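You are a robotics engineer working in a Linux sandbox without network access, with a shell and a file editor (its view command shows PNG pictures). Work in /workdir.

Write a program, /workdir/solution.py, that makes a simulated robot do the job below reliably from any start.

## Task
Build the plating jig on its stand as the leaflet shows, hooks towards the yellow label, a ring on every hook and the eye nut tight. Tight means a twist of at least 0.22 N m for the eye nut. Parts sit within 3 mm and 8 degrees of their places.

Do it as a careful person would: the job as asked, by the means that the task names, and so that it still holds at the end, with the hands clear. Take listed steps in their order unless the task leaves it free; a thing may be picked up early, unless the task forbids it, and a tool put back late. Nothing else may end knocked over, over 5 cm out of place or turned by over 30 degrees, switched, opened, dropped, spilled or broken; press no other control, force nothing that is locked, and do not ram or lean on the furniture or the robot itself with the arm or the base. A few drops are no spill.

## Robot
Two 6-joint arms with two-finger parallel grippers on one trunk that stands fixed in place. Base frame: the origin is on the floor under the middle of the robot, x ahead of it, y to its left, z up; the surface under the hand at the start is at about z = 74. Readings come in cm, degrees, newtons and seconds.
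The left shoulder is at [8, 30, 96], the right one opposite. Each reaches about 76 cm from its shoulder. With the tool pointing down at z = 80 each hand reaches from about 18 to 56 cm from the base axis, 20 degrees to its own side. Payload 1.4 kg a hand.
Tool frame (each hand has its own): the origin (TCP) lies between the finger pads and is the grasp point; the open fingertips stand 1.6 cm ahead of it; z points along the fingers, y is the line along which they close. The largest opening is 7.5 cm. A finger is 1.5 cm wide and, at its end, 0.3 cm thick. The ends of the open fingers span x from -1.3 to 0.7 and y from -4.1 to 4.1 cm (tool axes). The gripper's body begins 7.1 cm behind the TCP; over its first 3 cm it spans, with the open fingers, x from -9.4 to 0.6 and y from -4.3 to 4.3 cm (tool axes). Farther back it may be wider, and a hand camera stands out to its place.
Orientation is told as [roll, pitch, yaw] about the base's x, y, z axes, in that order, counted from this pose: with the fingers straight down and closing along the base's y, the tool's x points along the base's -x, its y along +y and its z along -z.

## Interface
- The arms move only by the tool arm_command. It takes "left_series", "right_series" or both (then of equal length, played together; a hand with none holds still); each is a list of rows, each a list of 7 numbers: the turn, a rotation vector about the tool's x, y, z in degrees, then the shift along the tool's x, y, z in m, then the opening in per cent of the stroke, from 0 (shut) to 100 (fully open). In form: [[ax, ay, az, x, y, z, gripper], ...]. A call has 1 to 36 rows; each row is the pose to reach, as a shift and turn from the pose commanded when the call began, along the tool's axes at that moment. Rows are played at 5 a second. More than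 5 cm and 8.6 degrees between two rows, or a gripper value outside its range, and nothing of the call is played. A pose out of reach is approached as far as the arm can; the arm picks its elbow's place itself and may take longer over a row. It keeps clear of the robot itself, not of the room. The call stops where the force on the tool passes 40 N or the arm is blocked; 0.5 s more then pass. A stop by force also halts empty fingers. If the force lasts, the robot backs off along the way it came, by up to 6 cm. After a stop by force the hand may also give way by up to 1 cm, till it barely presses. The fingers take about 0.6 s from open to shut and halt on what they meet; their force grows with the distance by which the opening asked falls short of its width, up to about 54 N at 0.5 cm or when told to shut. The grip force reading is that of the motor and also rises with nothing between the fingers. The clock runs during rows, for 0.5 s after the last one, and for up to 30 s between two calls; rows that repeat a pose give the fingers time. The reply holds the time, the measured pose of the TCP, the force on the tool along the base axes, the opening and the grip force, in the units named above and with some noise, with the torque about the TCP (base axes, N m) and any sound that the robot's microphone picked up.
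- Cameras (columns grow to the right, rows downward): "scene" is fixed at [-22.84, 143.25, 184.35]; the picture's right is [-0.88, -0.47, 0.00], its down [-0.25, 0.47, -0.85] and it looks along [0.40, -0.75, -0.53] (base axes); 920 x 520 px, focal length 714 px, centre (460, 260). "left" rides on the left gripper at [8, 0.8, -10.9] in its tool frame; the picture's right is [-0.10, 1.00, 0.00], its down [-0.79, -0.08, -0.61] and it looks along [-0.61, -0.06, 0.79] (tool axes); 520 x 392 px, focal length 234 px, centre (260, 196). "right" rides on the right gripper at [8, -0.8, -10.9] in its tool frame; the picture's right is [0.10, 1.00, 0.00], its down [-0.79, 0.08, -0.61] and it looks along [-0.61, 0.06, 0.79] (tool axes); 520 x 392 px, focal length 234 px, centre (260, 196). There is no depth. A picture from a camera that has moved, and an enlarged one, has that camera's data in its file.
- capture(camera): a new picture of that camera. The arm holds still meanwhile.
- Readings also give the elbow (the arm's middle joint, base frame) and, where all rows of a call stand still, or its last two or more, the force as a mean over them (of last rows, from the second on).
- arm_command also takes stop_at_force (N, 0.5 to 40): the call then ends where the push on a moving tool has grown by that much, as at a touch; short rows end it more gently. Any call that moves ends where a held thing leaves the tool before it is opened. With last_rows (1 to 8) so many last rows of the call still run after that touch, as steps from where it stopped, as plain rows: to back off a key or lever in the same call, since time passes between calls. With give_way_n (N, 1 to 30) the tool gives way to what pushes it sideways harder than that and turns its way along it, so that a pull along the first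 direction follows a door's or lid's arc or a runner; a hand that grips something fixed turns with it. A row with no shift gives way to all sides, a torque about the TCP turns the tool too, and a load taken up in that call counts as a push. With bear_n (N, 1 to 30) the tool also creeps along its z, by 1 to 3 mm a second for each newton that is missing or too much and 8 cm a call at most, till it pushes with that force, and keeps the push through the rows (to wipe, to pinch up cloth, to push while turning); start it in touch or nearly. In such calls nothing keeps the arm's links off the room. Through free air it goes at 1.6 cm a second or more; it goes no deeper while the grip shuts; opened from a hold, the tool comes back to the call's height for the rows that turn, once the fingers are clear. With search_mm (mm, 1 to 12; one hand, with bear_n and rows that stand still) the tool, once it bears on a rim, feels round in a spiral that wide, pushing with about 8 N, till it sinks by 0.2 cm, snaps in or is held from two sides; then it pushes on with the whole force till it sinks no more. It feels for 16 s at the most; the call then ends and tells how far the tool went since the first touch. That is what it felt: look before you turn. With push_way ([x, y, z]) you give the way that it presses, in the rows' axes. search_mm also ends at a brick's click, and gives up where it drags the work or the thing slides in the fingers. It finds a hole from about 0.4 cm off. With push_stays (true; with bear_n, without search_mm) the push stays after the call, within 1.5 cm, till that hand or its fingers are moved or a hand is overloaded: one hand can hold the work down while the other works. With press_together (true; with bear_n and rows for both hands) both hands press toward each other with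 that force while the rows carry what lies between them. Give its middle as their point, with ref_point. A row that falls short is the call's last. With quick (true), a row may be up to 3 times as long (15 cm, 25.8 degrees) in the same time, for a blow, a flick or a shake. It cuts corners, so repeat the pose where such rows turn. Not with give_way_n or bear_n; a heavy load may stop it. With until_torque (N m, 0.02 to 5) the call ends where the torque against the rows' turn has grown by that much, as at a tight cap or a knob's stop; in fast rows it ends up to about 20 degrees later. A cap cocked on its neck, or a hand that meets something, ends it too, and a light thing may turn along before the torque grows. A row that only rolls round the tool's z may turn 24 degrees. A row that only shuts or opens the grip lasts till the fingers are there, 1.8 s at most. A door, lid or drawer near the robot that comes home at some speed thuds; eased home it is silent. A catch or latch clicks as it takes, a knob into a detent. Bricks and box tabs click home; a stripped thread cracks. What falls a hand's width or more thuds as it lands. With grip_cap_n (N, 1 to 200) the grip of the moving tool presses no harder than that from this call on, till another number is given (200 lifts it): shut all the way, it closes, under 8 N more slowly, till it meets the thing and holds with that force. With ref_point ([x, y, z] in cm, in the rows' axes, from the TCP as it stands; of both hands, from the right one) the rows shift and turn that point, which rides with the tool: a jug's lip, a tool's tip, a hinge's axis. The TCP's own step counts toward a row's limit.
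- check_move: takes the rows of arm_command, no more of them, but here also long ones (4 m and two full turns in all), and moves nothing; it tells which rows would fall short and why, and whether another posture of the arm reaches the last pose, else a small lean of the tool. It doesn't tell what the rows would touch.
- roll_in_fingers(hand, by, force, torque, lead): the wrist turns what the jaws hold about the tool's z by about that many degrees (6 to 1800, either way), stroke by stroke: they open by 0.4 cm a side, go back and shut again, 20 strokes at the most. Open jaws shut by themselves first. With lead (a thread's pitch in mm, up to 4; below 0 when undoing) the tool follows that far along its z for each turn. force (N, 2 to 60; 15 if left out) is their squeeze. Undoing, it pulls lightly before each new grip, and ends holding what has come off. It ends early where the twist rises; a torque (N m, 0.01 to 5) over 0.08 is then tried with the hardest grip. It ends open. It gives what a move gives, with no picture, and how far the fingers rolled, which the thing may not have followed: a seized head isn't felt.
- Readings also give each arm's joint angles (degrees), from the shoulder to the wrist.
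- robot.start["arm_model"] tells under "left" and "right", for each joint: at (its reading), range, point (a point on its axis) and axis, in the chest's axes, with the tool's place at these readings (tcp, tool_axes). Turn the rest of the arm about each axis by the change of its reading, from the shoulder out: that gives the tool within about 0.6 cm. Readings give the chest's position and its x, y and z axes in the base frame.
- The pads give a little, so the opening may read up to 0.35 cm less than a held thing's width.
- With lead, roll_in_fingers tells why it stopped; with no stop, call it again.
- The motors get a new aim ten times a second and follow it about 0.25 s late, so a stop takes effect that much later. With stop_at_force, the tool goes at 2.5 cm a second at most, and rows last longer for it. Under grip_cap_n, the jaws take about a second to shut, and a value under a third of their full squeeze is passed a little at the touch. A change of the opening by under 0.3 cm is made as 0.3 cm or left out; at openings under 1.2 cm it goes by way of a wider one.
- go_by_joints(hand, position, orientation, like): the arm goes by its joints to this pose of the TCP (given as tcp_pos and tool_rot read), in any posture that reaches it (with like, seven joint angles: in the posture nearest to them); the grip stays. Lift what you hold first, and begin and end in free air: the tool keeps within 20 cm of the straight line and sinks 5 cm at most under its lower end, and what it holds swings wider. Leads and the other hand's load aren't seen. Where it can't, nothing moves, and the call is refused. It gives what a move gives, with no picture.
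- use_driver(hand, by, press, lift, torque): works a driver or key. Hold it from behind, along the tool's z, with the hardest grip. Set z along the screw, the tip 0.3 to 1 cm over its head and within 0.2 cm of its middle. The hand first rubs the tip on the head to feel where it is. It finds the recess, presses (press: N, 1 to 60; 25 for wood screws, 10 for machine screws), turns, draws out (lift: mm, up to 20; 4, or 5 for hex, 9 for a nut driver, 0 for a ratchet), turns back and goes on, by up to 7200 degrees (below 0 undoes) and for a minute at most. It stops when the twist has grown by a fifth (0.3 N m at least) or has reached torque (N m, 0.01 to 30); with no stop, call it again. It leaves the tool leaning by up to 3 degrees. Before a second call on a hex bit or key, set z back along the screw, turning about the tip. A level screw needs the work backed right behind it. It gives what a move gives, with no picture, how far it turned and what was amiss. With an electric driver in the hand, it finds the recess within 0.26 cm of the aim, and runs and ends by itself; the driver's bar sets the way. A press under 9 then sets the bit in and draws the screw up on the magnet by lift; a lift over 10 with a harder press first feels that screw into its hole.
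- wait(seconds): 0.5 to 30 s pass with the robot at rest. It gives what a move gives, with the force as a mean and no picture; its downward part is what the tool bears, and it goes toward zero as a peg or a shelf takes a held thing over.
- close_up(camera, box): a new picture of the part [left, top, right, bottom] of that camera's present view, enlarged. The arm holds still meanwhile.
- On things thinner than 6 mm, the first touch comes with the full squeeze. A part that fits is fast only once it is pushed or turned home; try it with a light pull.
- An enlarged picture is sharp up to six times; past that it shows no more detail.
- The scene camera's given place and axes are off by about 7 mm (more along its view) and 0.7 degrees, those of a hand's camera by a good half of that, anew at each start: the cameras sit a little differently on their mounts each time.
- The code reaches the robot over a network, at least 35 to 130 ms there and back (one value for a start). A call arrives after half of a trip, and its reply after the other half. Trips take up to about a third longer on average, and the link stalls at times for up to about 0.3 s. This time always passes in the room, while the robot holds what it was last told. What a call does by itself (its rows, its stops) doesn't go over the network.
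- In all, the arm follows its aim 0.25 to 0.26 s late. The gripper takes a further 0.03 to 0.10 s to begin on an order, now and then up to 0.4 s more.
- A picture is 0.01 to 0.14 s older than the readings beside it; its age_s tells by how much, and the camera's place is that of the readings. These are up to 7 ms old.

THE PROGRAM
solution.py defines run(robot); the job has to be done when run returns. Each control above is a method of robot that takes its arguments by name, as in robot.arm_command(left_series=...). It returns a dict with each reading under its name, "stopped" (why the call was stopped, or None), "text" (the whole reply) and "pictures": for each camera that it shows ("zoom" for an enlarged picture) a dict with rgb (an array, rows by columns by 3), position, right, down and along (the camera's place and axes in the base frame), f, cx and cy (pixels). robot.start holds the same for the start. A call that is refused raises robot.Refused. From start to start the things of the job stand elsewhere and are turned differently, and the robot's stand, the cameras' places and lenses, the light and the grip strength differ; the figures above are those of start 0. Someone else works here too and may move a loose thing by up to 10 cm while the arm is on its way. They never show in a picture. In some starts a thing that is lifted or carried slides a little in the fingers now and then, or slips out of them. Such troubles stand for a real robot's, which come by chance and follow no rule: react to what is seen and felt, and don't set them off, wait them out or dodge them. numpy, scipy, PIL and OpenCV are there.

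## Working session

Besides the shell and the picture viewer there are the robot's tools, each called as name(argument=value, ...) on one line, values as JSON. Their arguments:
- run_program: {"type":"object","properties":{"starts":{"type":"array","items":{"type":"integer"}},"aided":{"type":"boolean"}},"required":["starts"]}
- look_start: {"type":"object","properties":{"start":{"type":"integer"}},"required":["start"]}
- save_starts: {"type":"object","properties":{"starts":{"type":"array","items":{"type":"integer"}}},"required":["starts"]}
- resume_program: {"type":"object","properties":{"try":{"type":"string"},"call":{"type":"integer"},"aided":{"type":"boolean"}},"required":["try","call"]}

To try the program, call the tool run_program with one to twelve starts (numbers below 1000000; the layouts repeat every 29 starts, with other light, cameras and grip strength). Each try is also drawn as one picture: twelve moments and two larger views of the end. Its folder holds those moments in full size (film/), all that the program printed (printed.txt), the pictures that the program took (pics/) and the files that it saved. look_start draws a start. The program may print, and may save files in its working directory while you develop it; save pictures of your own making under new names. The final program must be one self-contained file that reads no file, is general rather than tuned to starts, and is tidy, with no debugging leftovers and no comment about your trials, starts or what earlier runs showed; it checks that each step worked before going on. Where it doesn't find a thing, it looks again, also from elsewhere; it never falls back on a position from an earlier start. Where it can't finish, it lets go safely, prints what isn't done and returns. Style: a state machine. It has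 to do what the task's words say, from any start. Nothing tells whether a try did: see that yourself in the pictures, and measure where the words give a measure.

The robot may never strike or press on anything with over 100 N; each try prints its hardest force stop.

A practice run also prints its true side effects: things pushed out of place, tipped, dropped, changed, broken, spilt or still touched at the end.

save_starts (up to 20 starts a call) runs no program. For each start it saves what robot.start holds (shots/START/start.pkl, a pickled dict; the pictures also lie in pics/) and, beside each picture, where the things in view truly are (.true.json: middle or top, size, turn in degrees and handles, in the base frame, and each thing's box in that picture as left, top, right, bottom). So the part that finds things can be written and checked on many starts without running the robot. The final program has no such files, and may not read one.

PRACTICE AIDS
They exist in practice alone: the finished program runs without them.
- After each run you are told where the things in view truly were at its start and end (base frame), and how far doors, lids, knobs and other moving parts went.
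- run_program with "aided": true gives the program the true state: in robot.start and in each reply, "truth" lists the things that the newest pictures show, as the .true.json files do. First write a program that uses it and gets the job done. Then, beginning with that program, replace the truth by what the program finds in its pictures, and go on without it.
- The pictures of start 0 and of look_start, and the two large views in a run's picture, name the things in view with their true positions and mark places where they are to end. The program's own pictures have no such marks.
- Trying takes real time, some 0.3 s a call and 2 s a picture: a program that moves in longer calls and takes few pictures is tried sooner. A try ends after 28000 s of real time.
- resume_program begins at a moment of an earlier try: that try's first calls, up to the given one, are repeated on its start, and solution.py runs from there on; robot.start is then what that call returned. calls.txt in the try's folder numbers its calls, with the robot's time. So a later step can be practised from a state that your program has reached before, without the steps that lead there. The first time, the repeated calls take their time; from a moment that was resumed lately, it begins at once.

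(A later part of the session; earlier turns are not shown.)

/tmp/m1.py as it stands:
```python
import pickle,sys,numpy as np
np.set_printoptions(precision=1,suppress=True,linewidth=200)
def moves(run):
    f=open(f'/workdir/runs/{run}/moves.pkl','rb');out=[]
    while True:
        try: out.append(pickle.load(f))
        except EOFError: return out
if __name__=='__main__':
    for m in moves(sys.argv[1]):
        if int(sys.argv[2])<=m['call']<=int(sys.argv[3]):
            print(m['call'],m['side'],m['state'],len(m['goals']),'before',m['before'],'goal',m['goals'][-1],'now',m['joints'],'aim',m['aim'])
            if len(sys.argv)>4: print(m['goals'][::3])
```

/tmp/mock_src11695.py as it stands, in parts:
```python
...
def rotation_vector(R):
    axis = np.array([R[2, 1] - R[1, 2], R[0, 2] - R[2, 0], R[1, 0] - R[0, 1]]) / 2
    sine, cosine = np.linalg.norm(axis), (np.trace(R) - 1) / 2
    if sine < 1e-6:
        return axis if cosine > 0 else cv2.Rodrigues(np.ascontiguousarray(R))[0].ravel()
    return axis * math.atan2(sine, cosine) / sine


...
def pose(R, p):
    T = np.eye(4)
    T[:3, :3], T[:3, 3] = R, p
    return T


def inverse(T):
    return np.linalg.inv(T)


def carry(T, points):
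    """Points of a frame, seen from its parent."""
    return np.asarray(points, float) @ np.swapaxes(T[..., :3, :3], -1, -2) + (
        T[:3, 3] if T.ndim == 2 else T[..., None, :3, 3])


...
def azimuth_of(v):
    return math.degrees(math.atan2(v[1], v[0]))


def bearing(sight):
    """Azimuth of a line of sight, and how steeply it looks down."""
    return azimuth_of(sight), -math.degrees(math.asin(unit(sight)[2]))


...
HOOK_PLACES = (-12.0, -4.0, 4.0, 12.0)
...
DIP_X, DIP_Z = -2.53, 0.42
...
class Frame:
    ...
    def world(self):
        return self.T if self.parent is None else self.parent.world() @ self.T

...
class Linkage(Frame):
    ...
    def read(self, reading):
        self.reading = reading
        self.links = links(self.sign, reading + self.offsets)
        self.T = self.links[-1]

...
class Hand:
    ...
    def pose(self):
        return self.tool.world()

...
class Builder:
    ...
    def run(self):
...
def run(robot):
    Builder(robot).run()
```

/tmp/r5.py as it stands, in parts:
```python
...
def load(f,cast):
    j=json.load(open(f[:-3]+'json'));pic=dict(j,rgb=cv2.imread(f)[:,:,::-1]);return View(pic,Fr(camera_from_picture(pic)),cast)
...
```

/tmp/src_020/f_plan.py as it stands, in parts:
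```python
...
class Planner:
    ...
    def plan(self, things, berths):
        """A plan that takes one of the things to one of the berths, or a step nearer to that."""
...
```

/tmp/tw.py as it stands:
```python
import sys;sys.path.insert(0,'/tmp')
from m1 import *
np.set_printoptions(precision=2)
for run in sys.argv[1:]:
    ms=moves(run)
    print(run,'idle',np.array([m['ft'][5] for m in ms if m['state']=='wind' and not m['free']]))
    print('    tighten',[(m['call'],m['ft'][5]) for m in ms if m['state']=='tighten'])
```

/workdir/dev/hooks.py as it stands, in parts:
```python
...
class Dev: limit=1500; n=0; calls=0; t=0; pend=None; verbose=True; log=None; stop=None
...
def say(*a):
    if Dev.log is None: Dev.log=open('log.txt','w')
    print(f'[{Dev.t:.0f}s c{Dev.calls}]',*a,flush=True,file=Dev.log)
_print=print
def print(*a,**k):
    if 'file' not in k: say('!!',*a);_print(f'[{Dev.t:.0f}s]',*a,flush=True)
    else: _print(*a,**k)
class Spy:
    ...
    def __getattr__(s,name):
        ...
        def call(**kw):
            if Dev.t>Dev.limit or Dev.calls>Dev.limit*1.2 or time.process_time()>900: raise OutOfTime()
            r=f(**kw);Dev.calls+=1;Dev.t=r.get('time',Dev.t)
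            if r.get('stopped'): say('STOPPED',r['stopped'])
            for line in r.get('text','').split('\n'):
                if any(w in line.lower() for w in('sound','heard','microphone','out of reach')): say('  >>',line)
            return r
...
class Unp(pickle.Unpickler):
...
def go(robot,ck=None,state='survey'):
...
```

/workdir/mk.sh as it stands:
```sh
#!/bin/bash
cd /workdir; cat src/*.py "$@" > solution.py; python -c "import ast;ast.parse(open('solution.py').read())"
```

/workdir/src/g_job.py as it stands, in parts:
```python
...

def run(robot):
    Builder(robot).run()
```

```bash
cd /workdir; ls start0 start0/pics; cat start0/pics/000_scene.json | head -c 1500; echo; python - <<'E'
import json
d=json.load(open('/workdir/shots/0/pics/000_scene.true.json'))
print(type(d),len(d))
for t in d if isinstance(d,list) else d.items(): print(t)
E
grep -n "\^\|straighten" runs/024_*/log.txt | wc -l
```

```text
start0:
pics

start0/pics:
000_left.json
000_left.png
000_right.json
000_right.png
000_scene.json
000_scene.png
{"position": [-22.84, 143.25, 184.35], "right": [-0.8825, -0.4704, 0.0], "down": [-0.251, 0.471, -0.8457], "along": [0.3978, -0.7463, -0.5337], "f": 714.3, "cx": 460.0, "cy": 260.0, "age_s": 0.036}
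<class 'dict'> 2
('time_s', 0.0)
('things', [{'name': 'spacer tube', 'centre': [46.6, 21.9, 77.0], 'size': [2.8, 2.7, 6.0], 'yaw': 49.0, 'tilt': 0, 'foot_top_z': [74.0, 80.0], 'box': [432, 316, 444, 342]}, {'name': 'hook bar', 'centre': [36.0, 34.7, 74.8], 'size': [26.0, 5.1, 1.6], 'yaw': -101.0, 'tilt': 0, 'foot_top_z': [74.0, 75.6], 'box': [408, 348, 492, 416]}, {'name': 'large ring', 'centre': [46.4, -13.7, 77.4], 'size': [4.9, 0.5, 4.9], 'yaw': -90.0, 'tilt': 4, 'foot_top_z': [74.9, 79.8], 'box': [496, 252, 505, 268]}, {'name': 'large ring', 'centre': [50.2, -13.7, 77.4], 'size': [4.9, 0.5, 4.9], 'yaw': -90.0, 'tilt': 4, 'foot_top_z': [74.9, 79.8], 'box': [484, 248, 492, 264]}, {'name': 'large ring', 'centre': [54.4, -13.7, 77.4], 'size': [4.9, 0.5, 4.9], 'yaw': -90.0, 'tilt': 4, 'foot_top_z': [74.9, 79.8], 'box': [471, 245, 479, 260]}, {'name': 'large ring', 'centre': [59.0, -13.7, 77.4], 'size': [4.9, 0.5, 4.9], 'yaw': -90.0, 'tilt': 4, 'foot_top_z': [74.9, 79.8], 'box': [457, 241, 465, 256]}, {'name': 'spacer tube', 'centre': [66.3, -5.4, 77.0], 'size': [2.8, 2.7, 6.0], 'yaw': -152.0, 'tilt': 0, 'foot_top_z': [74.0, 80.0]}, {'name': 'hook bar', 'centre': [50.9, 41.0, 74.8], 'size': [26.0, 5.1, 1.6], 'yaw': 101.0, 'tilt': 0, 'foot_top_z': [74.0, 75.6], 'box': [348, 340, 408, 418]}, {'name': 'triangle ring', 'centre': [46.2, -21.5, 77.1], 'size': [4.8, 0.4, 4.3], 'yaw': -90.0, 'tilt': 1, 'foot_top_z': [74.9, 79.3], 'box': [508, 242, 516, 256]}, {'name': 'triangle ring', 'centre': [50.4, -21.5, 77.1], 'size': [4.8, 0.4, 4.3], 'yaw': -90.0, 'tilt': 1, 'foot_top_z': [74.9, 79.3], 'box': [495, 238, 503, 252]}, {'name': 'triangle ring', 'centre': [54.6, -21.5, 77.1], 'size': [4.8, 0.4, 4.3], 'yaw': -90.0, 'tilt': 1, 'foot_top_z': [74.9, 79.3], 'box': [483, 235, 490, 248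]}, {'name': 'triangle ring', 'centre': [58.8, -21.5, 77.1], 'size': [4.8, 0.4, 4.3], 'yaw': -90.0, 'tilt': 1, 'foot_top_z': [74.9, 79.3], 'box': [470, 231, 477, 245]}, {'name': 'spacer tube', 'centre': [41.3, -6.6, 77.0], 'size': [2.8, 2.7, 6.0], 'yaw': 170.0, 'tilt': 0, 'foot_top_z': [74.0, 80.0], 'box': [501, 266, 512, 290]}, {'name': 'hook bar', 'centre': [71.5, 35.9, 74.8], 'size': [26.0, 5.1, 1.6], 'yaw': -39.0, 'tilt': 0, 'foot_top_z': [74.0, 75.6], 'box': [304, 306, 346, 373]}, {'name': 'small ring', 'centre': [46.0, -29.3, 76.7], 'size': [3.5, 0.4, 3.5], 'yaw': -90.0, 'tilt': 5, 'foot_top_z': [74.9, 78.5]}, {'name': 'small ring', 'centre': [50.2, -29.3, 76.7], 'size': [3.5, 0.4, 3.5], 'yaw': -90.0, 'tilt': 5, 'foot_top_z': [74.9, 78.5]}])
3
```

View /workdir/start0/pics/000_scene.png

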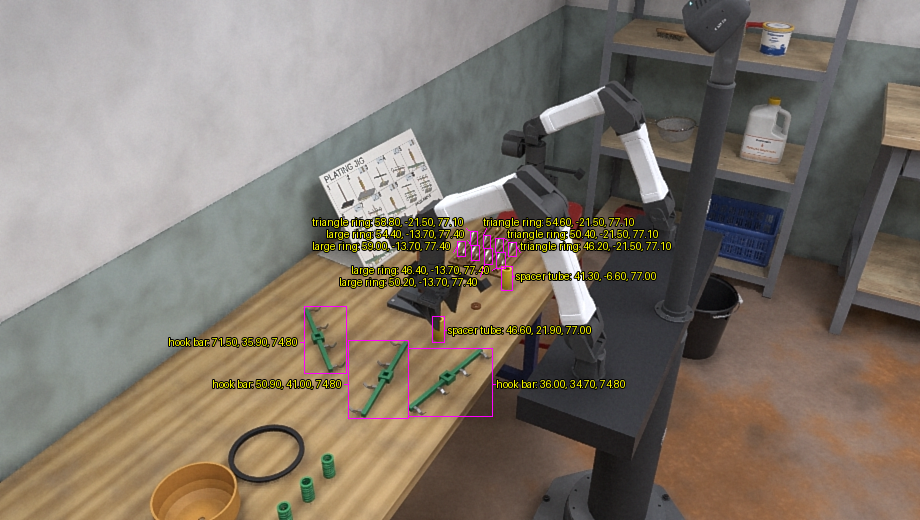

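```bash
cd /workdir; cat > /tmp/by.py <<'E'
import sys,glob,os,re;args=sys.argv[1:];sys.argv=['x'];__name__='m'
src=''.join(open(f).read() for f in sorted(glob.glob('/workdir/src/*.py')))+open('/workdir/dev/hooks.py').read()
exec(compile(src,'s','exec'))
for r in args:
    Y=[[],[],[]];R={}
    for f in sorted(glob.glob(r+'/ck*.pkl')):
        b,_,_=Unp(open(f,'rb')).load()
        bars=[x.thing for x in b.berths if x.kind=='bar' and x.thing is not None]
        for k,t in enumerate(bars):
            y=round(azimuth_of(t.T[:,0]));
            if not Y[k] or Y[k][-1][1]!=y: Y[k].append((int(f[-8:-4]),y))
        for x in b.berths:
            if x.kind=='triangle ring' and x.thing is not None:
                v=(round(np.degrees(rotation_vector(x.thing.T[:3,:3]))[2]),round(x.thing.T[0,3]-DIP_X,2));L=R.setdefault(int(x.rest[1,3]),[])
                if not L or L[-1][1:]!=v: L.append((int(f[-8:-4]),*v))
    _print(r[-8:]);[_print('   bar',k,' '.join(f'c{c}:{y}' for c,y in Y[k])) for k in range(3)]
    _print('   tri',' | '.join(f'{k}: '+' '.join(f'c{c}:{y},{x}' for c,y,x in R[k]) for k in sorted(R)))
E
python /tmp/by.py runs/024_*
```

```text
start142
   bar 0 c125:0 c148:-1 c173:0 c194:-1 c218:0 c677:-2
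   bar 1 c283:0 c382:1 c677:0
   bar 2 c439:0 c512:-1 c540:0 c677:-3
   tri -12: c307:0,0.1 c405:0,0.09 c677:3,0.21 | -4: c333:-2,0.26 c677:9,0.19 | 4: c382:1,0.29 c405:1,0.28 c512:1,0.29 c677:-7,0.25 | 12: c358:1,-0.13 c677:-2,-0.01
start143
   bar 0 c104:-1 c130:0 c154:-1 c178:0 c688:-2
   bar 1 c263:1 c288:0 c362:-1
   bar 2 c420:-1 c446:0 c688:-1
   tri -12: c288:0,0.06 c312:0,0.05 c521:0,0.06 c688:-14,-0.1 | -4: c336:6,-0.19 c688:6,-0.05 | 4: c312:1,0.2 c688:4,0.12 | 12: c362:-1,-0.11 c688:-8,0.04
start144
   bar 0 c125:0 c222:-1 c268:0 c686:-1 c704:0
   bar 1 c268:0 c311:-4 c336:-5 c704:-6
   bar 2 c416:0 c597:1 c686:0 c704:-2
   tri -12: c290:1,0.02 c704:-1,-0.01 | -4: c336:0,-0.19 c360:0,-0.2 c704:-1,0.02 | 4: c360:0,0.11 c382:0,0.1 c396:0,0.11 c416:0,0.1 c686:0,0.11 c704:4,0.05 | 12: c311:-3,-0.13 c360:-3,-0.12 c382:-3,-0.13 c418:-3,-0.12 c444:-3,-0.13 c578:-3,-0.12 c597:-3,-0.13 c704:-3,-0.15
start145
   bar 0 c110:-1
   bar 1 c271:0 c321:-1 c753:-2
   bar 2 c456:0 c753:-3
   tri -12: c294:-1,0.2 c753:0,0.26 | -4: c397:0,0.25 c753:-1,0.23 | 4: c359:0,0.13 c397:0,0.14 c419:0,0.13 c503:0,0.14 c632:0,0.13 c753:2,0.09 | 12: c321:0,0.04 c359:0,0.05 c503:0,0.04 c528:0,0.05 c753:4,-0.01
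start146
   bar 0 c91:1 c118:0 c142:-1 c166:0 c665:-1
   bar 1 c242:1 c289:0 c340:-1 c665:-2
   bar 2 c397:0 c485:-1 c512:0 c665:-2
   tri -12: c267:1,-0.06 c665:2,-0.0 | -4: c289:-3,0.35 c485:-3,0.34 c643:-3,0.35 c665:11,0.19 | 4: c315:1,0.37 c340:1,0.36 c420:1,0.37 c665:4,0.49 | 12: c340:-1,-0.05 c665:-2,0.06
start147
   bar 0 c79:-1 c133:0 c160:-1 c707:-2
   bar 1 c255:-1 c302:1 c326:0 c707:-2
   bar 2 c428:0 c476:-1 c707:-2
   tri -12: c279:0,0.19 c326:0,0.18 c352:0,0.19 c378:0,0.18 c686:0,0.19 c707:0,0.01 | -4: c302:-2,-0.05 c707:1,0.05 | 4: c326:0,-0.11 c707:3,0.16 | 12: c352:-3,-0.09 c565:-3,-0.08 c707:-3,0.17
start148
   bar 0 c101:0 c180:-1 c204:0 c705:-1
   bar 1 c267:0 c315:1 c346:2 c705:1
   bar 2 c448:-1 c474:0 c498:-1 c522:0 c705:-2
   tri -12: c290:0,-0.12 c553:1,-0.11 c576:1,-0.12 c598:1,-0.11 c705:2,0.17 | -4: c346:-4,-0.15 c448:-4,-0.16 c474:-4,-0.15 c705:-6,-0.06 | 4: c387:0,0.27 c705:2,0.13 | 12: c315:-4,0.23 c346:-4,0.24 c705:2,-0.09
start149
   bar 0 c120:-2 c145:0
   bar 1 c282:0 c353:2 c414:3 c735:2
   bar 2 c458:0 c533:-6 c557:-2 c735:-4
   tri -12: c305:1,0.01 c330:1,0.02 c735:-3,0.09 | -4: c353:-1,0.02 c390:-1,0.01 c533:-1,0.02 c735:-2,-0.01 | 4: c390:1,0.25 c735:4,0.31 | 12: c330:1,-0.2 c735:-1,-0.02
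start150
   bar 0 c127:-1 c178:0 c267:1 c303:0 c725:-1
   bar 1 c303:0 c369:1 c394:0 c418:-1
   bar 2 c485:0 c562:-1 c725:-3
   tri -12: c326:0,-0.15 c369:0,-0.16 c725:3,-0.11 | -4: c369:0,0.14 c725:0,0.29 | 4: c418:1,0.07 c725:-4,0.09 | 12: c394:2,0.03 c725:1,0.08
start151
   bar 0 c88:-1 c111:-2 c137:-1 c165:0 c191:-1
   bar 1 c254:-1 c279:3 c303:-5 c326:-4 c352:-6 c675:-7
   bar 2 c410:-1 c486:-2 c675:-4
   tri -12: c279:0,-0.0 c303:0,-0.01 c675:6,-0.14 | -4: c326:3,0.21 c675:2,0.1 | 4: c303:-1,0.03 c326:-1,0.04 c675:0,0.19 | 12: c352:2,0.2 c433:2,0.21 c675:5,0.13
start152
   bar 0 c78:-1 c101:0 c657:-1
   bar 1 c239:0 c265:2 c289:0 c312:5 c657:4
   bar 2 c410:0 c460:-1 c657:-3
   tri -12: c265:0,-0.06 c289:0,-0.07 c312:0,-0.08 c337:0,-0.07 c360:0,-0.08 c657:2,0.0 | -4: c312:-4,0.19 c657:-1,0.27 | 4: c289:1,-0.0 c312:1,-0.01 c337:1,-0.0 c360:1,-0.01 c657:-4,0.1 | 12: c337:-6,0.04 c410:-6,0.03 c433:-6,0.04 c510:-6,0.03 c533:-6,0.04 c657:-6,0.2
start153
   bar 0 c108:-1
   bar 1 c277:0 c301:1 c325:-1 c675:-2
   bar 2 c433:0 c458:-1 c485:0 c512:-1 c675:-3
   tri -12: c301:1,-0.03 c325:1,-0.02 c348:1,-0.03 c675:-2,0.12 | -4: c348:-1,0.05 c675:-1,0.01 | 4: c325:0,-0.11 c675:-3,-0.02 | 12: c374:1,-0.02 c400:1,-0.03 c675:-2,0.11
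```

```bash
cd /workdir; cat > /tmp/sy.py <<'E'
import sys,glob,os,re;args=sys.argv[1:];sys.argv=['x'];__name__='m'
src=''.join(open(f).read() for f in sorted(glob.glob('/workdir/src/*.py')))+open('/workdir/dev/hooks.py').read()
exec(compile(src,'s','exec'))
for r in args:
    out,bel=pickle.load(open(r+'/truth.pkl','rb'));seen={}
    for cam,ts in out.items():
        for t in ts: seen[(t['name'],tuple(t['centre']))]=t
    tri=sorted([t for t in seen.values() if t['name']=='triangle ring'],key=lambda t:t['centre'][1])
    bar=[t for t in seen.values() if t['name']=='hook bar' and abs(t['centre'][2]-90)<1][0]
    done=set()
    for f in sorted(glob.glob(r+'/ck*.pkl')):
        b,_,_=Unp(open(f,'rb')).load()
        for x in b.berths:
            k=int(x.rest[1,3])
            if x.kind=='triangle ring' and x.thing is not None and k not in done:
                done.add(k);t=x.thing;C=b.bench.belief.covariance[t.slots,t.slots];s=np.sqrt(np.diag(C))*[1,1,1,57.3,57.3,57.3]
                tt=tri[HOOK_PLACES.index(k)];h=b.plan.hand;v=[]
                for hh in (h.partner,h):
                    a,e=bearing(carry(inverse(t.world()),hh.camera.world()[:3,3])*-1);v.append(f'{a:+4.0f},{e:+3.0f}')
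                G=inverse(t.world())@h.pose()
                _print(r[-3:],f[-8:-4],f'{k:+3d}',h.side[0],'views',v,'sx %.2f syaw %.1f'%(s[0],s[5]),'bel yaw %+.0f swing %+.0f'%tuple(np.degrees(rotation_vector(t.T[:3,:3]))[[2,1]]),'true %+.0f t%d'%((tt['yaw']-bar['yaw']+90)%180-90,tt['tilt']),'tool z',G[:3,2],'y',G[:3,1])
E
python /tmp/sy.py runs/024_*
```

```text
142 0307 -12 r views [' -25,+23', ' +91,-19'] sx 0.04 syaw 0.4 bel yaw +0 swing +0 true +3 t120 tool z [-0.04  0.99 -0.12] y [-0.99 -0.02  0.15]
142 0333  -4 r views [' -31,+34', ' +91,+15'] sx 0.51 syaw 1.4 bel yaw -2 swing -3 true +9 t2 tool z [ 0.04  0.8  -0.6 ] y [-1.   -0.01 -0.07]
142 0358 +12 l views [' +48,+18', ' +82,+23'] sx 0.05 syaw 0.4 bel yaw +1 swing -0 true +0 t1 tool z [ 0.08  0.65 -0.75] y [-1.    0.06 -0.06]
142 0382  +4 l views [' +35,+35', ' -90,+30'] sx 0.19 syaw 0.7 bel yaw +1 swing -4 true -3 t1 tool z [ 0.07 -0.56 -0.82] y [1.   0.03 0.06]
143 0288 -12 r views [' -31,+22', ' +73,-16'] sx 0.05 syaw 0.5 bel yaw -0 swing -1 true +0 t115 tool z [ 0.48  0.87 -0.07] y [-0.85  0.45 -0.27]
143 0312  +4 r views [' -25,+31', ' +64,-19'] sx 0.03 syaw 0.5 bel yaw +1 swing -4 true +6 t118 tool z [ 0.68  0.74 -0.01] y [-0.68  0.62 -0.39]
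143 0336  -4 r views [' -45,+26', ' +83,+13'] sx 0.04 syaw 0.8 bel yaw +6 swing +3 true +6 t6 tool z [ 0.23  0.81 -0.55] y [-0.97  0.15 -0.19]
143 0362 +12 r views [' -11,+23', ' +67,-30'] sx 0.06 syaw 0.6 bel yaw -1 swing +3 true +6 t121 tool z [0.62 0.77 0.15] y [-0.7   0.63 -0.33]
144 0290 -12 l views [' +57,+16', '  -3,+41'] sx 0.05 syaw 0.6 bel yaw +1 swing +0 true +6 t122 tool z [ 0.46 -0.03 -0.89] y [ 0.05  1.   -0.  ]
144 0311 +12 l views [' +72,+16', ' +46,+40'] sx 0.04 syaw 0.5 bel yaw -3 swing -2 true -2 t4 tool z [ 0.34  0.33 -0.88] y [-0.73  0.69 -0.02]
144 0336  -4 l views [' +53, +8', ' -91,+69'] sx 0.04 syaw 0.6 bel yaw +0 swing +0 true +2 t1 tool z [ 0.03  0.02 -1.  ] y [1.   0.03 0.03]
144 0360  +4 l views [' +67, +9', ' +40,+30'] sx 0.47 syaw 1.6 bel yaw -0 swing +4 true +2 t3 tool z [ 0.47  0.4  -0.79] y [-0.64  0.77  0.  ]
145 0294 -12 r views [' -16,+23', ' +73,-16'] sx 0.04 syaw 0.4 bel yaw -1 swing -0 true +4 t118 tool z [ 0.48  0.87 -0.12] y [-0.86  0.44 -0.26]
145 0321 +12 r views [' -28,+24', ' +63,-18'] sx 0.05 syaw 0.5 bel yaw +0 swing -0 true +5 t118 tool z [ 0.69  0.72 -0.05] y [-0.68  0.62 -0.39]
145 0359  +4 l views [' +40,+24', ' -81, +3'] sx 0.04 syaw 0.4 bel yaw +0 swing -1 true +0 t3 tool z [ 0.26 -0.83 -0.49] y [0.97 0.24 0.11]
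145 0397  -4 l views [' +41,+19', ' -59, -2'] sx 0.05 syaw 0.8 bel yaw +0 swing -1 true +0 t1 tool z [ 0.7  -0.62 -0.35] y [0.72 0.6  0.36]
146 0267 -12 r views [' -39,+18', ' +81,-17'] sx 0.04 syaw 0.4 bel yaw +1 swing +0 true +6 t116 tool z [ 0.27  0.96 -0.12] y [-0.96  0.25 -0.15]
146 0289  -4 r views [' -23,+24', ' +91,+15'] sx 0.21 syaw 0.7 bel yaw -3 swing -3 true +9 t6 tool z [ 0.05  0.79 -0.61] y [-0.99 -0.04 -0.13]
146 0315  +4 l views [' +38,+35', ' -90,+27'] sx 0.03 syaw 0.4 bel yaw +1 swing -3 true +3 t4 tool z [ 0.07 -0.6  -0.79] y [1.   0.   0.08]
146 0340 +12 r views [' -11,+29', ' +64,-29'] sx 0.06 syaw 0.6 bel yaw -1 swing -1 true -1 t122 tool z [0.58 0.8  0.12] y [-0.78  0.6  -0.2 ]
147 0279 -12 r views [' -32,+21', ' +81,-16'] sx 0.04 syaw 0.4 bel yaw -0 swing -1 true +6 t117 tool z [ 0.27  0.95 -0.12] y [-0.96  0.26 -0.14]
147 0302  -4 r views [' -21,+20', ' +89,+11'] sx 0.03 syaw 0.4 bel yaw -2 swing +1 true +0 t3 tool z [ 0.11  0.83 -0.54] y [-0.99  0.04 -0.14]
147 0326  +4 l views [' +35,+30', ' -90,+28'] sx 0.03 syaw 0.4 bel yaw -0 swing +0 true +6 t5 tool z [ 0.06 -0.56 -0.83] y [1.   0.03 0.05]
147 0352 +12 r views ['  -7,+33', ' +63,-32'] sx 0.05 syaw 0.6 bel yaw -3 swing -4 true -10 t117 tool z [0.56 0.81 0.16] y [-0.81  0.58 -0.09]
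148 0290 -12 r views [' -21,+21', ' +61,-16'] sx 0.06 syaw 0.8 bel yaw +0 swing +4 true +3 t114 tool z [ 0.68  0.73 -0.07] y [-0.71  0.63 -0.31]
148 0315 +12 l views [' +40,+29', ' -68,+50'] sx 0.05 syaw 0.5 bel yaw -4 swing -4 true -1 t123 tool z [ 0.19 -0.86 -0.47] y [-0.98 -0.11 -0.19]
148 0346  -4 r views [' -29,+24', ' +44,+25'] sx 0.28 syaw 1.3 bel yaw -4 swing -0 true -2 t4 tool z [ 0.48  0.5  -0.72] y [-0.68  0.73  0.05]
148 0387  +4 l views [' +39,+25', ' +78,+68'] sx 0.04 syaw 0.7 bel yaw +0 swing -4 true +5 t120 tool z [ 0.05 -0.01 -1.  ] y [-1.   -0.01 -0.05]
149 0305 -12 r views [' -24,+21', ' +74,-19'] sx 0.04 syaw 0.4 bel yaw +1 swing -1 true -1 t116 tool z [ 0.44  0.9  -0.06] y [-0.88  0.41 -0.24]
149 0330 +12 r views [' -28,+28', ' +61,-19'] sx 0.05 syaw 0.6 bel yaw +1 swing -0 true +0 t119 tool z [ 0.67  0.74 -0.05] y [-0.71  0.61 -0.35]
149 0353  -4 r views [' -36,+18', ' +89,+11'] sx 0.04 syaw 0.4 bel yaw -1 swing -2 true -1 t1 tool z [ 0.05  0.83 -0.55] y [-1.    0.02 -0.07]
149 0390  +4 l views [' +34,+35', ' +73,+68'] sx 0.04 syaw 0.6 bel yaw +1 swing -0 true +2 t121 tool z [ 0.13 -0.   -0.99] y [-0.99 -0.08 -0.13]
150 0326 -12 r views [' -33,+20', ' +71,-18'] sx 0.04 syaw 0.5 bel yaw -0 swing +2 true +5 t116 tool z [ 0.48  0.87 -0.08] y [-0.86  0.45 -0.23]
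150 0369  -4 l views [' +35,+30', ' -55, -1'] sx 0.21 syaw 1.3 bel yaw +0 swing -0 true -1 t0 tool z [ 0.72 -0.6  -0.34] y [0.69 0.62 0.37]
150 0394 +12 l views [' +42,+10', ' -16,+89'] sx 0.19 syaw 0.8 bel yaw +2 swing -2 true +2 t1 tool z [ 0.16  0.33 -0.93] y [ 0.97 -0.24  0.08]
150 0418  +4 r views ['  -8,+23', ' +62,-21'] sx 0.05 syaw 0.6 bel yaw +1 swing -1 true +2 t118 tool z [ 0.67  0.74 -0.02] y [-0.7   0.63 -0.33]
151 0279 -12 r views [' -23,+27', ' +96,-15'] sx 0.04 syaw 0.6 bel yaw +0 swing -0 true +10 t119 tool z [-0.02  0.98 -0.19] y [-1.   -0.02  0.  ]
151 0303  +4 l views [' +46,+28', ' -81,+14'] sx 0.03 syaw 0.4 bel yaw -1 swing +1 true -1 t2 tool z [ 0.22 -0.76 -0.61] y [0.97 0.16 0.16]
151 0326  -4 r views [' -36,+32', ' +85,+12'] sx 0.10 syaw 1.6 bel yaw +3 swing -1 true +3 t2 tool z [ 0.15  0.81 -0.57] y [-0.99  0.16 -0.04]
151 0352 +12 l views [' +45,+37', ' -91,+27'] sx 0.04 syaw 0.4 bel yaw +2 swing -3 true +1 t2 tool z [ 0.08 -0.59 -0.8 ] y [0.99 0.   0.1 ]
152 0265 -12 r views [' -22,+19', ' +94,-16'] sx 0.05 syaw 0.6 bel yaw -0 swing +1 true +2 t119 tool z [-0.03  0.98 -0.18] y [-1.   -0.03  0.01]
152 0289  +4 r views [' -31,+32', ' +59,-22'] sx 0.03 syaw 0.5 bel yaw +1 swing -1 true -1 t120 tool z [ 0.7   0.71 -0.04] y [-0.68  0.66 -0.33]
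152 0312  -4 r views [' -36,+33', ' +89, +7'] sx 0.04 syaw 0.5 bel yaw -4 swing -1 true -4 t0 tool z [ 0.08  0.84 -0.54] y [-0.99  0.02 -0.1 ]
152 0337 +12 l views [' +39,+16', ' -74,+53'] sx 0.04 syaw 0.7 bel yaw -6 swing -3 true -3 t121 tool z [ 0.11 -0.86 -0.49] y [-0.99 -0.07 -0.1 ]
153 0301 -12 r views [' -29,+24', ' +91,-15'] sx 0.04 syaw 0.4 bel yaw +1 swing +0 true +1 t118 tool z [ 0.    0.98 -0.17] y [-1.    0.01  0.01]
153 0325  +4 r views [' -24,+32', ' +62,-19'] sx 0.04 syaw 0.6 bel yaw +0 swing +0 true +0 t118 tool z [ 0.67  0.74 -0.05] y [-0.7   0.62 -0.36]
153 0348  -4 r views [' -33,+36', ' +91, +7'] sx 0.04 syaw 0.4 bel yaw -1 swing +1 true -3 t4 tool z [ 0.02  0.87 -0.48] y [-1.    0.   -0.03]
153 0374 +12 r views ['  -4,+29', ' +61,-30'] sx 0.05 syaw 0.6 bel yaw +1 swing -1 true +0 t122 tool z [0.59 0.8  0.14] y [-0.78  0.61 -0.16]
```

```bash
cd /workdir; ls runs/024_start142/pics | head; ls runs/024_start142/pics | wc -l; ls runs/024_start142 | grep -v '^o\|^ck'; cat runs/024_start142/pics/$(ls runs/024_start142/pics | grep json | sed -n 100p) | head -c 600; df -h /workdir | tail -1; sed -n 300,312p runs/024_start142/calls.txt
```

```text
000_left.json
000_left.png
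000_right.json
000_right.png
000_scene.json
000_scene.png
008_left.json
008_left.png
009_zoom.json
009_zoom.png
554
calls.txt
film
film.png
fits.pkl
log.txt
moves.pkl
pics
printed.txt
solution.py
truth.pkl
{"position": [38.18, 42.43, 87.05], "right": [0.9329, 0.3354, 0.1314], "down": [-0.0559, -0.2256, 0.9726], "along": [0.356, -0.9146, -0.1917], "f": 444.6, "cx": 240.0, "cy": 287.3, "age_s": 0.038}/dev/vda        252G  6.5G   75G   9% /
300 545.0 s arm_command
301 545.2 s close_up
302 545.8 s close_up
303 552.4 s arm_command
304 554.3 s arm_command
305 556.5 s arm_command
306 556.6 s close_up
307 557.2 s close_up
308 563.4 s arm_command
309 563.5 s close_up
310 565.6 s arm_command
311 565.7 s close_up
312 568.0 s arm_command
```

```bash
cd /workdir; python - <<'E'
s=open('dev/hooks.py').read()
s=s.replace('''            if r.get('stopped'): say(''','''            if r.get('truth') and r.get('pictures'): pickle.dump((Dev.calls,Dev.t,getattr(Dev,'state',''),r['truth']),open('truths.pkl','ab'))
            if getattr(Dev,'watch',0) and name=='arm_command':
                pickle.dump((Dev.calls,Dev.t,getattr(Dev,'state',''),s.r.capture(camera='scene').get('truth')),open('truths.pkl','ab'))
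            if r.get('stopped'): say(''')
open('dev/hooks.py','w').write(s)
open('dev/x9.py','w').write('''def run(robot):
    Dev.keep=1;Dev.limit=1000;Dev.watch=1
    Dev.stop=lambda b:Dev.calls>460
    go(robot,'/workdir/runs/024_start142/ck0283.pkl','choose')
''')
E
./mk.sh dev/hooks.py dev/x9.py
```

```text
(no output)
```

resume_program(try="024_start142", call=283, aided=true)

```text
start 142: the program ran to its end; ended at 890 s after 291 calls; force stops 0; side effects: none; picture: runs/025_start142/film.png
truly, at the start (base frame, cm): spacer tube middle [35.4, 17.9, 77.0], turned -103.0 degrees; hook bar middle [30.8, 60.6, 74.8], turned -105.0 degrees; large ring middle [36.4, 1.3, 77.4], turned -90.0 degrees; large ring middle [40.2, 1.3, 77.4], turned -90.0 degrees; large ring middle [44.4, 1.3, 77.4], turned -90.0 degrees; large ring middle [49.0, 1.3, 77.4], turned -90.0 degrees; spacer tube middle [47.8, 39.5, 77.0], turned -158.0 degrees; hook bar middle [69.9, 52.1, 74.8], turned 127.0 degrees; triangle ring middle [36.2, -6.5, 77.1], turned -90.0 degrees; triangle ring middle [40.4, -6.5, 77.1], turned -90.0 degrees; triangle ring middle [44.6, -6.5, 77.1], turned -90.0 degrees; triangle ring middle [48.8, -6.5, 77.1], turned -90.0 degrees; spacer tube middle [28.8, 19.8, 77.0], turned -93.0 degrees; hook bar middle [49.9, 56.4, 74.8], turned 112.0 degrees; small ring middle [36.0, -14.3, 76.7], turned -90.0 degrees; small ring middle [40.2, -14.3, 76.7], turned -90.0 degrees
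truly, at the end (base frame, cm): spacer tube middle [49.5, 23.6, 93.8], turned -25.0 degrees; hook bar middle [48.4, 23.5, 82.4], turned -90.0 degrees; large ring middle [46.9, 11.4, 80.1], turned -90.0 degrees; large ring middle [46.9, 35.4, 80.2], turned 91.0 degrees; large ring middle [47.0, 19.5, 80.2], turned -90.0 degrees; large ring middle [47.2, 27.4, 80.1], turned -91.0 degrees; spacer tube middle [49.5, 23.4, 78.6], turned -119.0 degrees; hook bar middle [48.4, 23.5, 97.6], turned -91.0 degrees; triangle ring middle [47.1, 27.6, 88.1], turned -84.0 degrees; triangle ring middle [47.1, 35.6, 88.1], turned 92.0 degrees; triangle ring middle [47.0, 19.5, 88.1], turned -94.0 degrees; triangle ring middle [47.0, 11.1, 87.5], turned -86.0 degrees; spacer tube middle [49.6, 23.5, 86.2], turned -18.0 degrees; hook bar middle [48.4, 23.6, 90.0], turned -90.0 degrees; small ring middle [36.0, -14.3, 76.7], turned -90.0 degrees; small ring middle [40.2, -14.3, 76.7], turned -90.0 degrees
[889s] Not done: 4 x small ring, 1 x washer, 1 x nut
```

```bash
cd /workdir; cat > /tmp/ty.py <<'E'
import sys,pickle
f=open(sys.argv[1]+'/truths.pkl','rb');last=None;kind=sys.argv[2] if len(sys.argv)>2 else 'triangle';Z={'triangle':90,'large':82.4,'small':97.6}[kind]
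while 1:
    try: c,t,st,tr=pickle.load(f)
    except EOFError: break
    if not tr: continue
    bar=[x for x in tr if x['name']=='hook bar' and abs(x['centre'][2]-Z)<0.3]
    if not bar: continue
    b=bar[0];o=[]
    for x in sorted(tr,key=lambda x:x['centre'][1]):
        if kind in x['name'] and abs(x['centre'][2]-Z+2)<1.6 and abs(x['centre'][0]-b['centre'][0]+2)<3.5:
            o.append(f"y{x['centre'][1]-b['centre'][1]:+5.1f} x{x['centre'][0]-b['centre'][0]:+.1f} z{x['centre'][2]:.1f} {(x['yaw']+180)%180-90:+3.0f} t{x['tilt']:<3d}")
    s=f"bar{b['yaw']+90:+.0f} | "+' | '.join(o)
    if s!=last: print(f'c{c} {t:.0f} {st[:8]:8s}',s)
    last=s
E
python /tmp/ty.py runs/025_start142
```

```text
c284 518 reach    bar+0 | 
c313 563 seat     bar+0 | y-12.3 x-1.4 z87.8  +1 t120
c314 564 release  bar+0 | y-12.4 x-1.3 z87.5  +0 t120
c337 604 seat     bar+0 | y -4.0 x-1.3 z88.2  -4 t2  
c338 607 release  bar+0 | y-12.3 x-1.4 z87.0  +3 t119 | y -4.0 x-1.4 z87.9  -4 t2  
c339 609 release  bar+0 | y-12.4 x-1.4 z87.5  +5 t116 | y -4.0 x-1.4 z88.1  -3 t5  
c368 672 seat     bar+0 | y-12.5 x-1.4 z87.5  +4 t116 | y -4.1 x-1.4 z88.1  -3 t4   | y+11.8 x-1.3 z88.2  +1 t7  
c369 674 release  bar+0 | y-12.5 x-1.4 z87.5  +4 t116 | y -4.1 x-1.4 z88.1  -3 t5   | y+12.0 x-1.4 z88.1  +2 t4  
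c392 725 seat     bar+0 | y-12.5 x-1.4 z87.5  +4 t116 | y -4.1 x-1.4 z88.1  -4 t5   | y +4.2 x-1.1 z88.2 +10 t9   | y+12.0 x-1.3 z88.1  +2 t4  
c393 727 release  bar+0 | y-12.5 x-1.4 z87.5  +4 t116 | y -4.1 x-1.4 z88.1  -4 t4   | y +4.0 x-1.3 z88.1  +6 t1   | y+12.0 x-1.3 z88.1  +2 t4  
```

```bash
cd /workdir; awk '/c31[5-9]\]|c32[0-9]\]|c33[0-9]\]/' runs/025_start142/log.txt | cut -c1-190 | tail -n 62
```

```text
[567s c315]   mv r 7 at [48.04  5.7  88.72] miss [-0.02  0.1  -0.1 ] 0.1 F [3.7, 2.0, -2.4] w 1.73 0.1
[567s c315] == check_ring cpu 9
[567s c316]   p140 l f972 bar ok q0.80 n163 s1 [-0.18 -0.01  0.07  0.23 -0.05  0.55]
[567s c316]   p140 l f972 triangle ring ok q0.71 n166 s2 [ 0.23 -0.17 -0.    0.25  0.49  0.66]
[567s c317]   p141 r f710 bar ok q0.65 n153 s2 [ 0.04 -0.4  -0.03 -0.12  0.   -0.52]
[567s c317]   p141 r f710 triangle ring ok q0.80 n65 s1 [-0.06  0.04  0.02 -0.49 -0.49 -1.38]
[567s c317] == choose cpu 9
[567s c317]   plan right triangle ring [45.35 -5.9  76.66] z [-0.    0.87 -0.5 ] cost 0.30 w 0.41 to [47.63 20.18 87.79]
[567s c317] == reach cpu 10
[572s c318]   mv r 11 at [ 44.99 -11.37  80.11] miss [-0.36 -0.03 -0.34] 0.5 F [0.2, 0.4, 1.2] w 2.41 0.1
[572s c319]   p142 r f686 rack ok q0.69 n627 s2 [-0.21  0.04  0.03  0.13  0.54  0.15]
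[572s c319]   p142 r f686 triangle ring ok q0.92 n60 s2 [ 0.02  0.02 -0.01  0.07  0.49  1.19]
[572s c319] == grasp cpu 11
[575s c320]   mv r 5 at [45.48 -9.22 79.27] miss [ 0.07 -0.18  0.09] 0.5 F [-3.4, -1.2, 2.3] w 2.41 0.1
[575s c321]   p143 r f607 rack ok q0.76 n709 s0 [ 0.05 -0.06  0.05 -0.    0.08  0.01]
[575s c321]   p143 r f607 triangle ring ok q0.75 n55 s2 [ 0.03 -0.05  0.03  0.62 -0.6  -0.25]
[577s c322]   mv r 7 at [45.5  -7.82 78.49] miss [ 0.1  -0.05  0.05] 0.5 F [0.6, -1.4, 1.8] w 2.41 0.0
[580s c323]   grip (0, 4) 0.32 58.0
[580s c323] == lift cpu 11
[582s c324]   mv r 6 at [45.5  -7.84 81.35] miss [ 0.05 -0.01 -0.07] 0.3 F [0.1, 0.3, -3.3] w 0.32 58.1
[582s c325]   p144 r f763 triangle ring ok q0.83 n76 s3 [-0.14  0.12  0.08  1.7   1.73  4.49]
[582s c325] == bring cpu 11
[585s c326]   mv l 12 at [ 19.03  38.66 104.72] miss [-0.13  0.21 -0.07] 1.0 F [1.4, -1.6, -2.1] w 4.14 0.1
[590s c327]   mv r 15 at [44.61 18.32 92.65] miss [0.23 0.16 0.25] 0.8 F [-5.0, -4.5, -0.3] w 0.32 57.9
[590s c327] == hang cpu 12
[593s c328]   mv l 11 at [ 27.14  27.44 100.45] miss [-0.05  0.03 -0.01] 0.1 F [-0.5, 1.4, 1.9] w 4.14 0.0
[593s c329]   p145 l f607 stand ok q0.77 n95 s2 [ 0.3  -0.28 -0.4  -0.11  0.08 -0.02]
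[593s c329]   p145 l f607 bar ok q0.88 n170 s1 [ 0.03  0.03 -0.04 -0.52  0.53 -1.24]
[593s c330]   p146 l f1075 bar ok q0.78 n209 s2 [ 0.13  0.01 -0.04  0.27 -0.23  0.53]
[593s c330]   p146 l f1075 triangle ring ok q0.74 n138 s0 [-0.11 -0.    0.3   1.83  2.07  1.26]
[593s c331]   p147 r f467 stand ok q0.87 n47 s2 [ 0.19  0.14 -0.   -0.03 -0.43 -0.04]
[593s c331]   p147 r f467 bar ok q0.84 n290 s2 [ 0.    0.02 -0.11  0.04 -0.07  0.44]
[593s c332]   p148 r f396 bar ok q0.87 n188 s0 [-0.03 -0.08  0.   -0.01 -0.01  0.08]
[593s c332]   p148 r f396 triangle ring ok q0.63 n43 s7 [ 0.23 -0.02  0.37 -0.64 -3.9  -1.15]
[597s c333]   mv r 9 at [45.45 18.12 92.09] miss [-0.12  0.05 -0.03] 0.2 F [-6.0, -4.6, -0.9] w 0.32 57.6
[601s c334]   mv r 14 at [47.49 18.16 91.37] miss [-0.06 -0.03 -0.01] 0.2 F [-7.1, -5.3, -0.9] w 0.32 57.7
[601s c335]   p149 l f1104 bar ok q0.78 n214 s2 [ 0.2  -0.02  0.27  0.14 -0.35  0.12]
[601s c335]   p149 l f1104 triangle ring ok q0.77 n133 s2 [-0.09  0.05  0.08  1.04  2.39  1.22]
[601s c336]   p150 r f450 bar ok q0.79 n191 s1 [-0.09 -0.07 -0.03  0.03  0.2  -0.14]
[601s c336]   p150 r f450 triangle ring NO q0.00 n3 s0 [ 0.07  0.08 -0.06 -0.56 -1.64 -0.89]
[601s c336] == seat cpu 13
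[604s c337]   mv r 9 at [47.63 18.27 89.74] miss [ 0.16 -0.09  0.05] 0.4 F [1.6, -2.7, 5.9] w 0.32 57.6
[604s c337] == release cpu 13
[607s c338]   grip (1.71, 3) 1.73 0.1
[609s c339]   mv r 8 at [47.37 14.91 91.72] miss [-0.   -0.   -0.15] 0.2 F [4.9, 5.7, -0.1] w 1.73 0.1
[609s c339] == check_ring cpu 14
```

```bash
cd /workdir; ls; ls src dev; wc -l src/*; cp -r src /tmp/src_024; ls runs | tail -30
```

```text
dev
log.txt
mk.sh
mont.py
pics
runs
shots
solution.py
src
src_v019
start0
v
dev:
ba.py
base.py
cal1.pkl
e1.py
e2.py
e3.py
ed.py
hooks.py
kin.py
lag.py
lay.pkl
mock.py
off.py
pslog.sh
real.pkl
shapes0.py
t1.py
vis.py
x1.py
x2.py
x3.py
x4.py
x5.py
x6.py
x7.py
x8.py
x9.py

src:
a_head.py
b_shapes.py
c_vision.py
d_hand.py
e_bench.py
f_plan.py
g_job.py
   183 src/a_head.py
   218 src/b_shapes.py
   468 src/c_vision.py
   263 src/d_hand.py
   528 src/e_bench.py
   405 src/f_plan.py
   654 src/g_job.py
  2719 total
021_start126
021_start127
021_start128
021_start129
022_start130
022_start131
022_start132
022_start133
022_start134
022_start135
022_start136
022_start137
022_start138
022_start139
022_start140
022_start141
023_start0
024_start142
024_start143
024_start144
024_start145
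024_start146
024_start147
024_start148
024_start149
024_start150
024_start151
024_start152
024_start153
025_start142
```

```bash
cd /workdir; python /tmp/tw.py 024_start142 024_start143 024_start144 024_start145 024_start146 024_start147 024_start148 024_start149 024_start150 024_start151 024_start152 024_start153 2>&1 | tail -70
```

```text
024_start142 idle [ 0.08  0.09  0.08  0.08  0.05  0.1   0.06  0.1   0.11  0.05  0.09  0.11 -0.31]
    tighten [(649, 0.17), (650, 0.24), (651, 0.27), (652, 0.32), (653, 0.42), (654, 0.43), (655, 0.53), (657, 0.14), (659, -0.05)]
024_start143 idle [ 0.12  0.11  0.1   0.09  0.09  0.05  0.06  0.11  0.07  0.09  0.11  0.12 -0.3 ]
    tighten [(658, 0.2), (659, 0.31), (660, 0.34), (661, 0.41), (662, 0.45), (663, 0.49), (665, 0.17), (667, 0.05)]
024_start144 idle [-0.1   0.08  0.07  0.08  0.08  0.09  0.07  0.11  0.1   0.09  0.1   0.11  0.13 -0.29]
    tighten [(605, 0.12), (606, 0.1), (607, 0.1), (609, 0.03), (676, 0.21), (677, 0.26), (678, 0.36), (679, 0.36), (680, 0.4), (681, 0.4), (682, 0.45), (684, 0.07), (686, 0.05)]
024_start145 idle [0.1  0.09 0.1  0.1  0.07 0.06 0.08 0.09 0.1  0.1  0.1  0.13 0.02]
    tighten [(723, 0.36), (724, 0.36), (725, 0.4), (726, 0.43), (727, 0.52), (729, 0.18), (731, 0.06)]
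024_start146 idle [ 0.09  0.09  0.1   0.08  0.1   0.1  -0.09  0.08  0.08  0.11  0.07  0.1   0.  ]
    tighten [(598, 0.08), (599, 0.12), (600, 0.06), (602, 0.01), (634, 0.25), (635, 0.35), (636, 0.38), (637, 0.39), (638, 0.44), (639, 0.53), (641, 0.22), (643, 0.02)]
024_start147 idle [ 0.1   0.11  0.11  0.13  0.08  0.07  0.1   0.09 -0.09  0.12  0.08  0.07  0.14 -0.05]
    tighten [(649, 0.08), (650, 0.09), (651, 0.11), (653, 0.03), (679, 0.32), (680, 0.4), (681, 0.45), (682, 0.53), (684, 0.12), (686, 0.02)]
024_start148 idle [ 0.12 -0.08  0.11  0.12  0.1   0.12  0.09  0.11  0.09  0.09  0.1   0.1   0.1   0.02]
    tighten [(612, 0.1), (613, 0.08), (614, 0.12), (616, 0.06), (677, 0.35), (678, 0.35), (679, 0.35), (680, 0.39), (681, 0.48), (683, 0.11), (685, 0.06)]
024_start149 idle [ 0.1   0.09  0.09  0.09 -0.08 -0.1   0.08  0.1   0.12  0.08  0.1   0.07  0.07  0.09 -0.1  -0.12]
    tighten [(633, 0.06), (634, 0.09), (635, 0.1), (637, -0.01), (643, 0.1), (644, 0.1), (645, 0.06), (647, 0.03), (693, 0.06), (694, 0.09), (695, 0.12), (697, 0.02), (703, 0.2), (704, 0.24), (705, 0.29), (706, 0.35), (707, 0.31), (708, 0.34), (709, 0.34), (710, 0.46), (712, 0.11), (714, 0.02)]
024_start150 idle [ 0.08  0.13  0.07  0.11  0.12  0.12  0.11  0.1   0.12  0.09  0.06  0.07 -0.02]
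    tighten [(699, 0.3), (700, 0.31), (701, 0.34), (702, 0.45), (703, 0.53), (705, 0.16), (707, 0.05)]
024_start151 idle [ 0.08  0.08 -0.06  0.1   0.1   0.08  0.06  0.12  0.11  0.11  0.1   0.08 -0.1   0.03]
    tighten [(583, 0.09), (584, 0.06), (585, 0.09), (587, -0.02), (638, 0.12), (639, 0.08), (640, 0.1), (642, 0.06), (648, 0.36), (649, 0.42), (650, 0.46), (652, 0.11), (654, 0.05)]
024_start152 idle [0.1  0.08 0.1  0.04 0.12 0.06 0.09 0.05 0.1  0.12 0.09 0.15 0.04]
    tighten [(626, 0.23), (627, 0.3), (628, 0.31), (629, 0.32), (630, 0.42), (631, 0.45), (632, 0.49), (634, 0.14), (636, 0.07)]
024_start153 idle [ 0.06  0.08  0.09  0.04  0.1   0.13  0.14  0.1   0.1   0.11  0.09  0.1  -0.21]
    tighten [(647, 0.22), (648, 0.4), (649, 0.43), (650, 0.42), (651, 0.47), (653, 0.17), (655, 0.04)]
```

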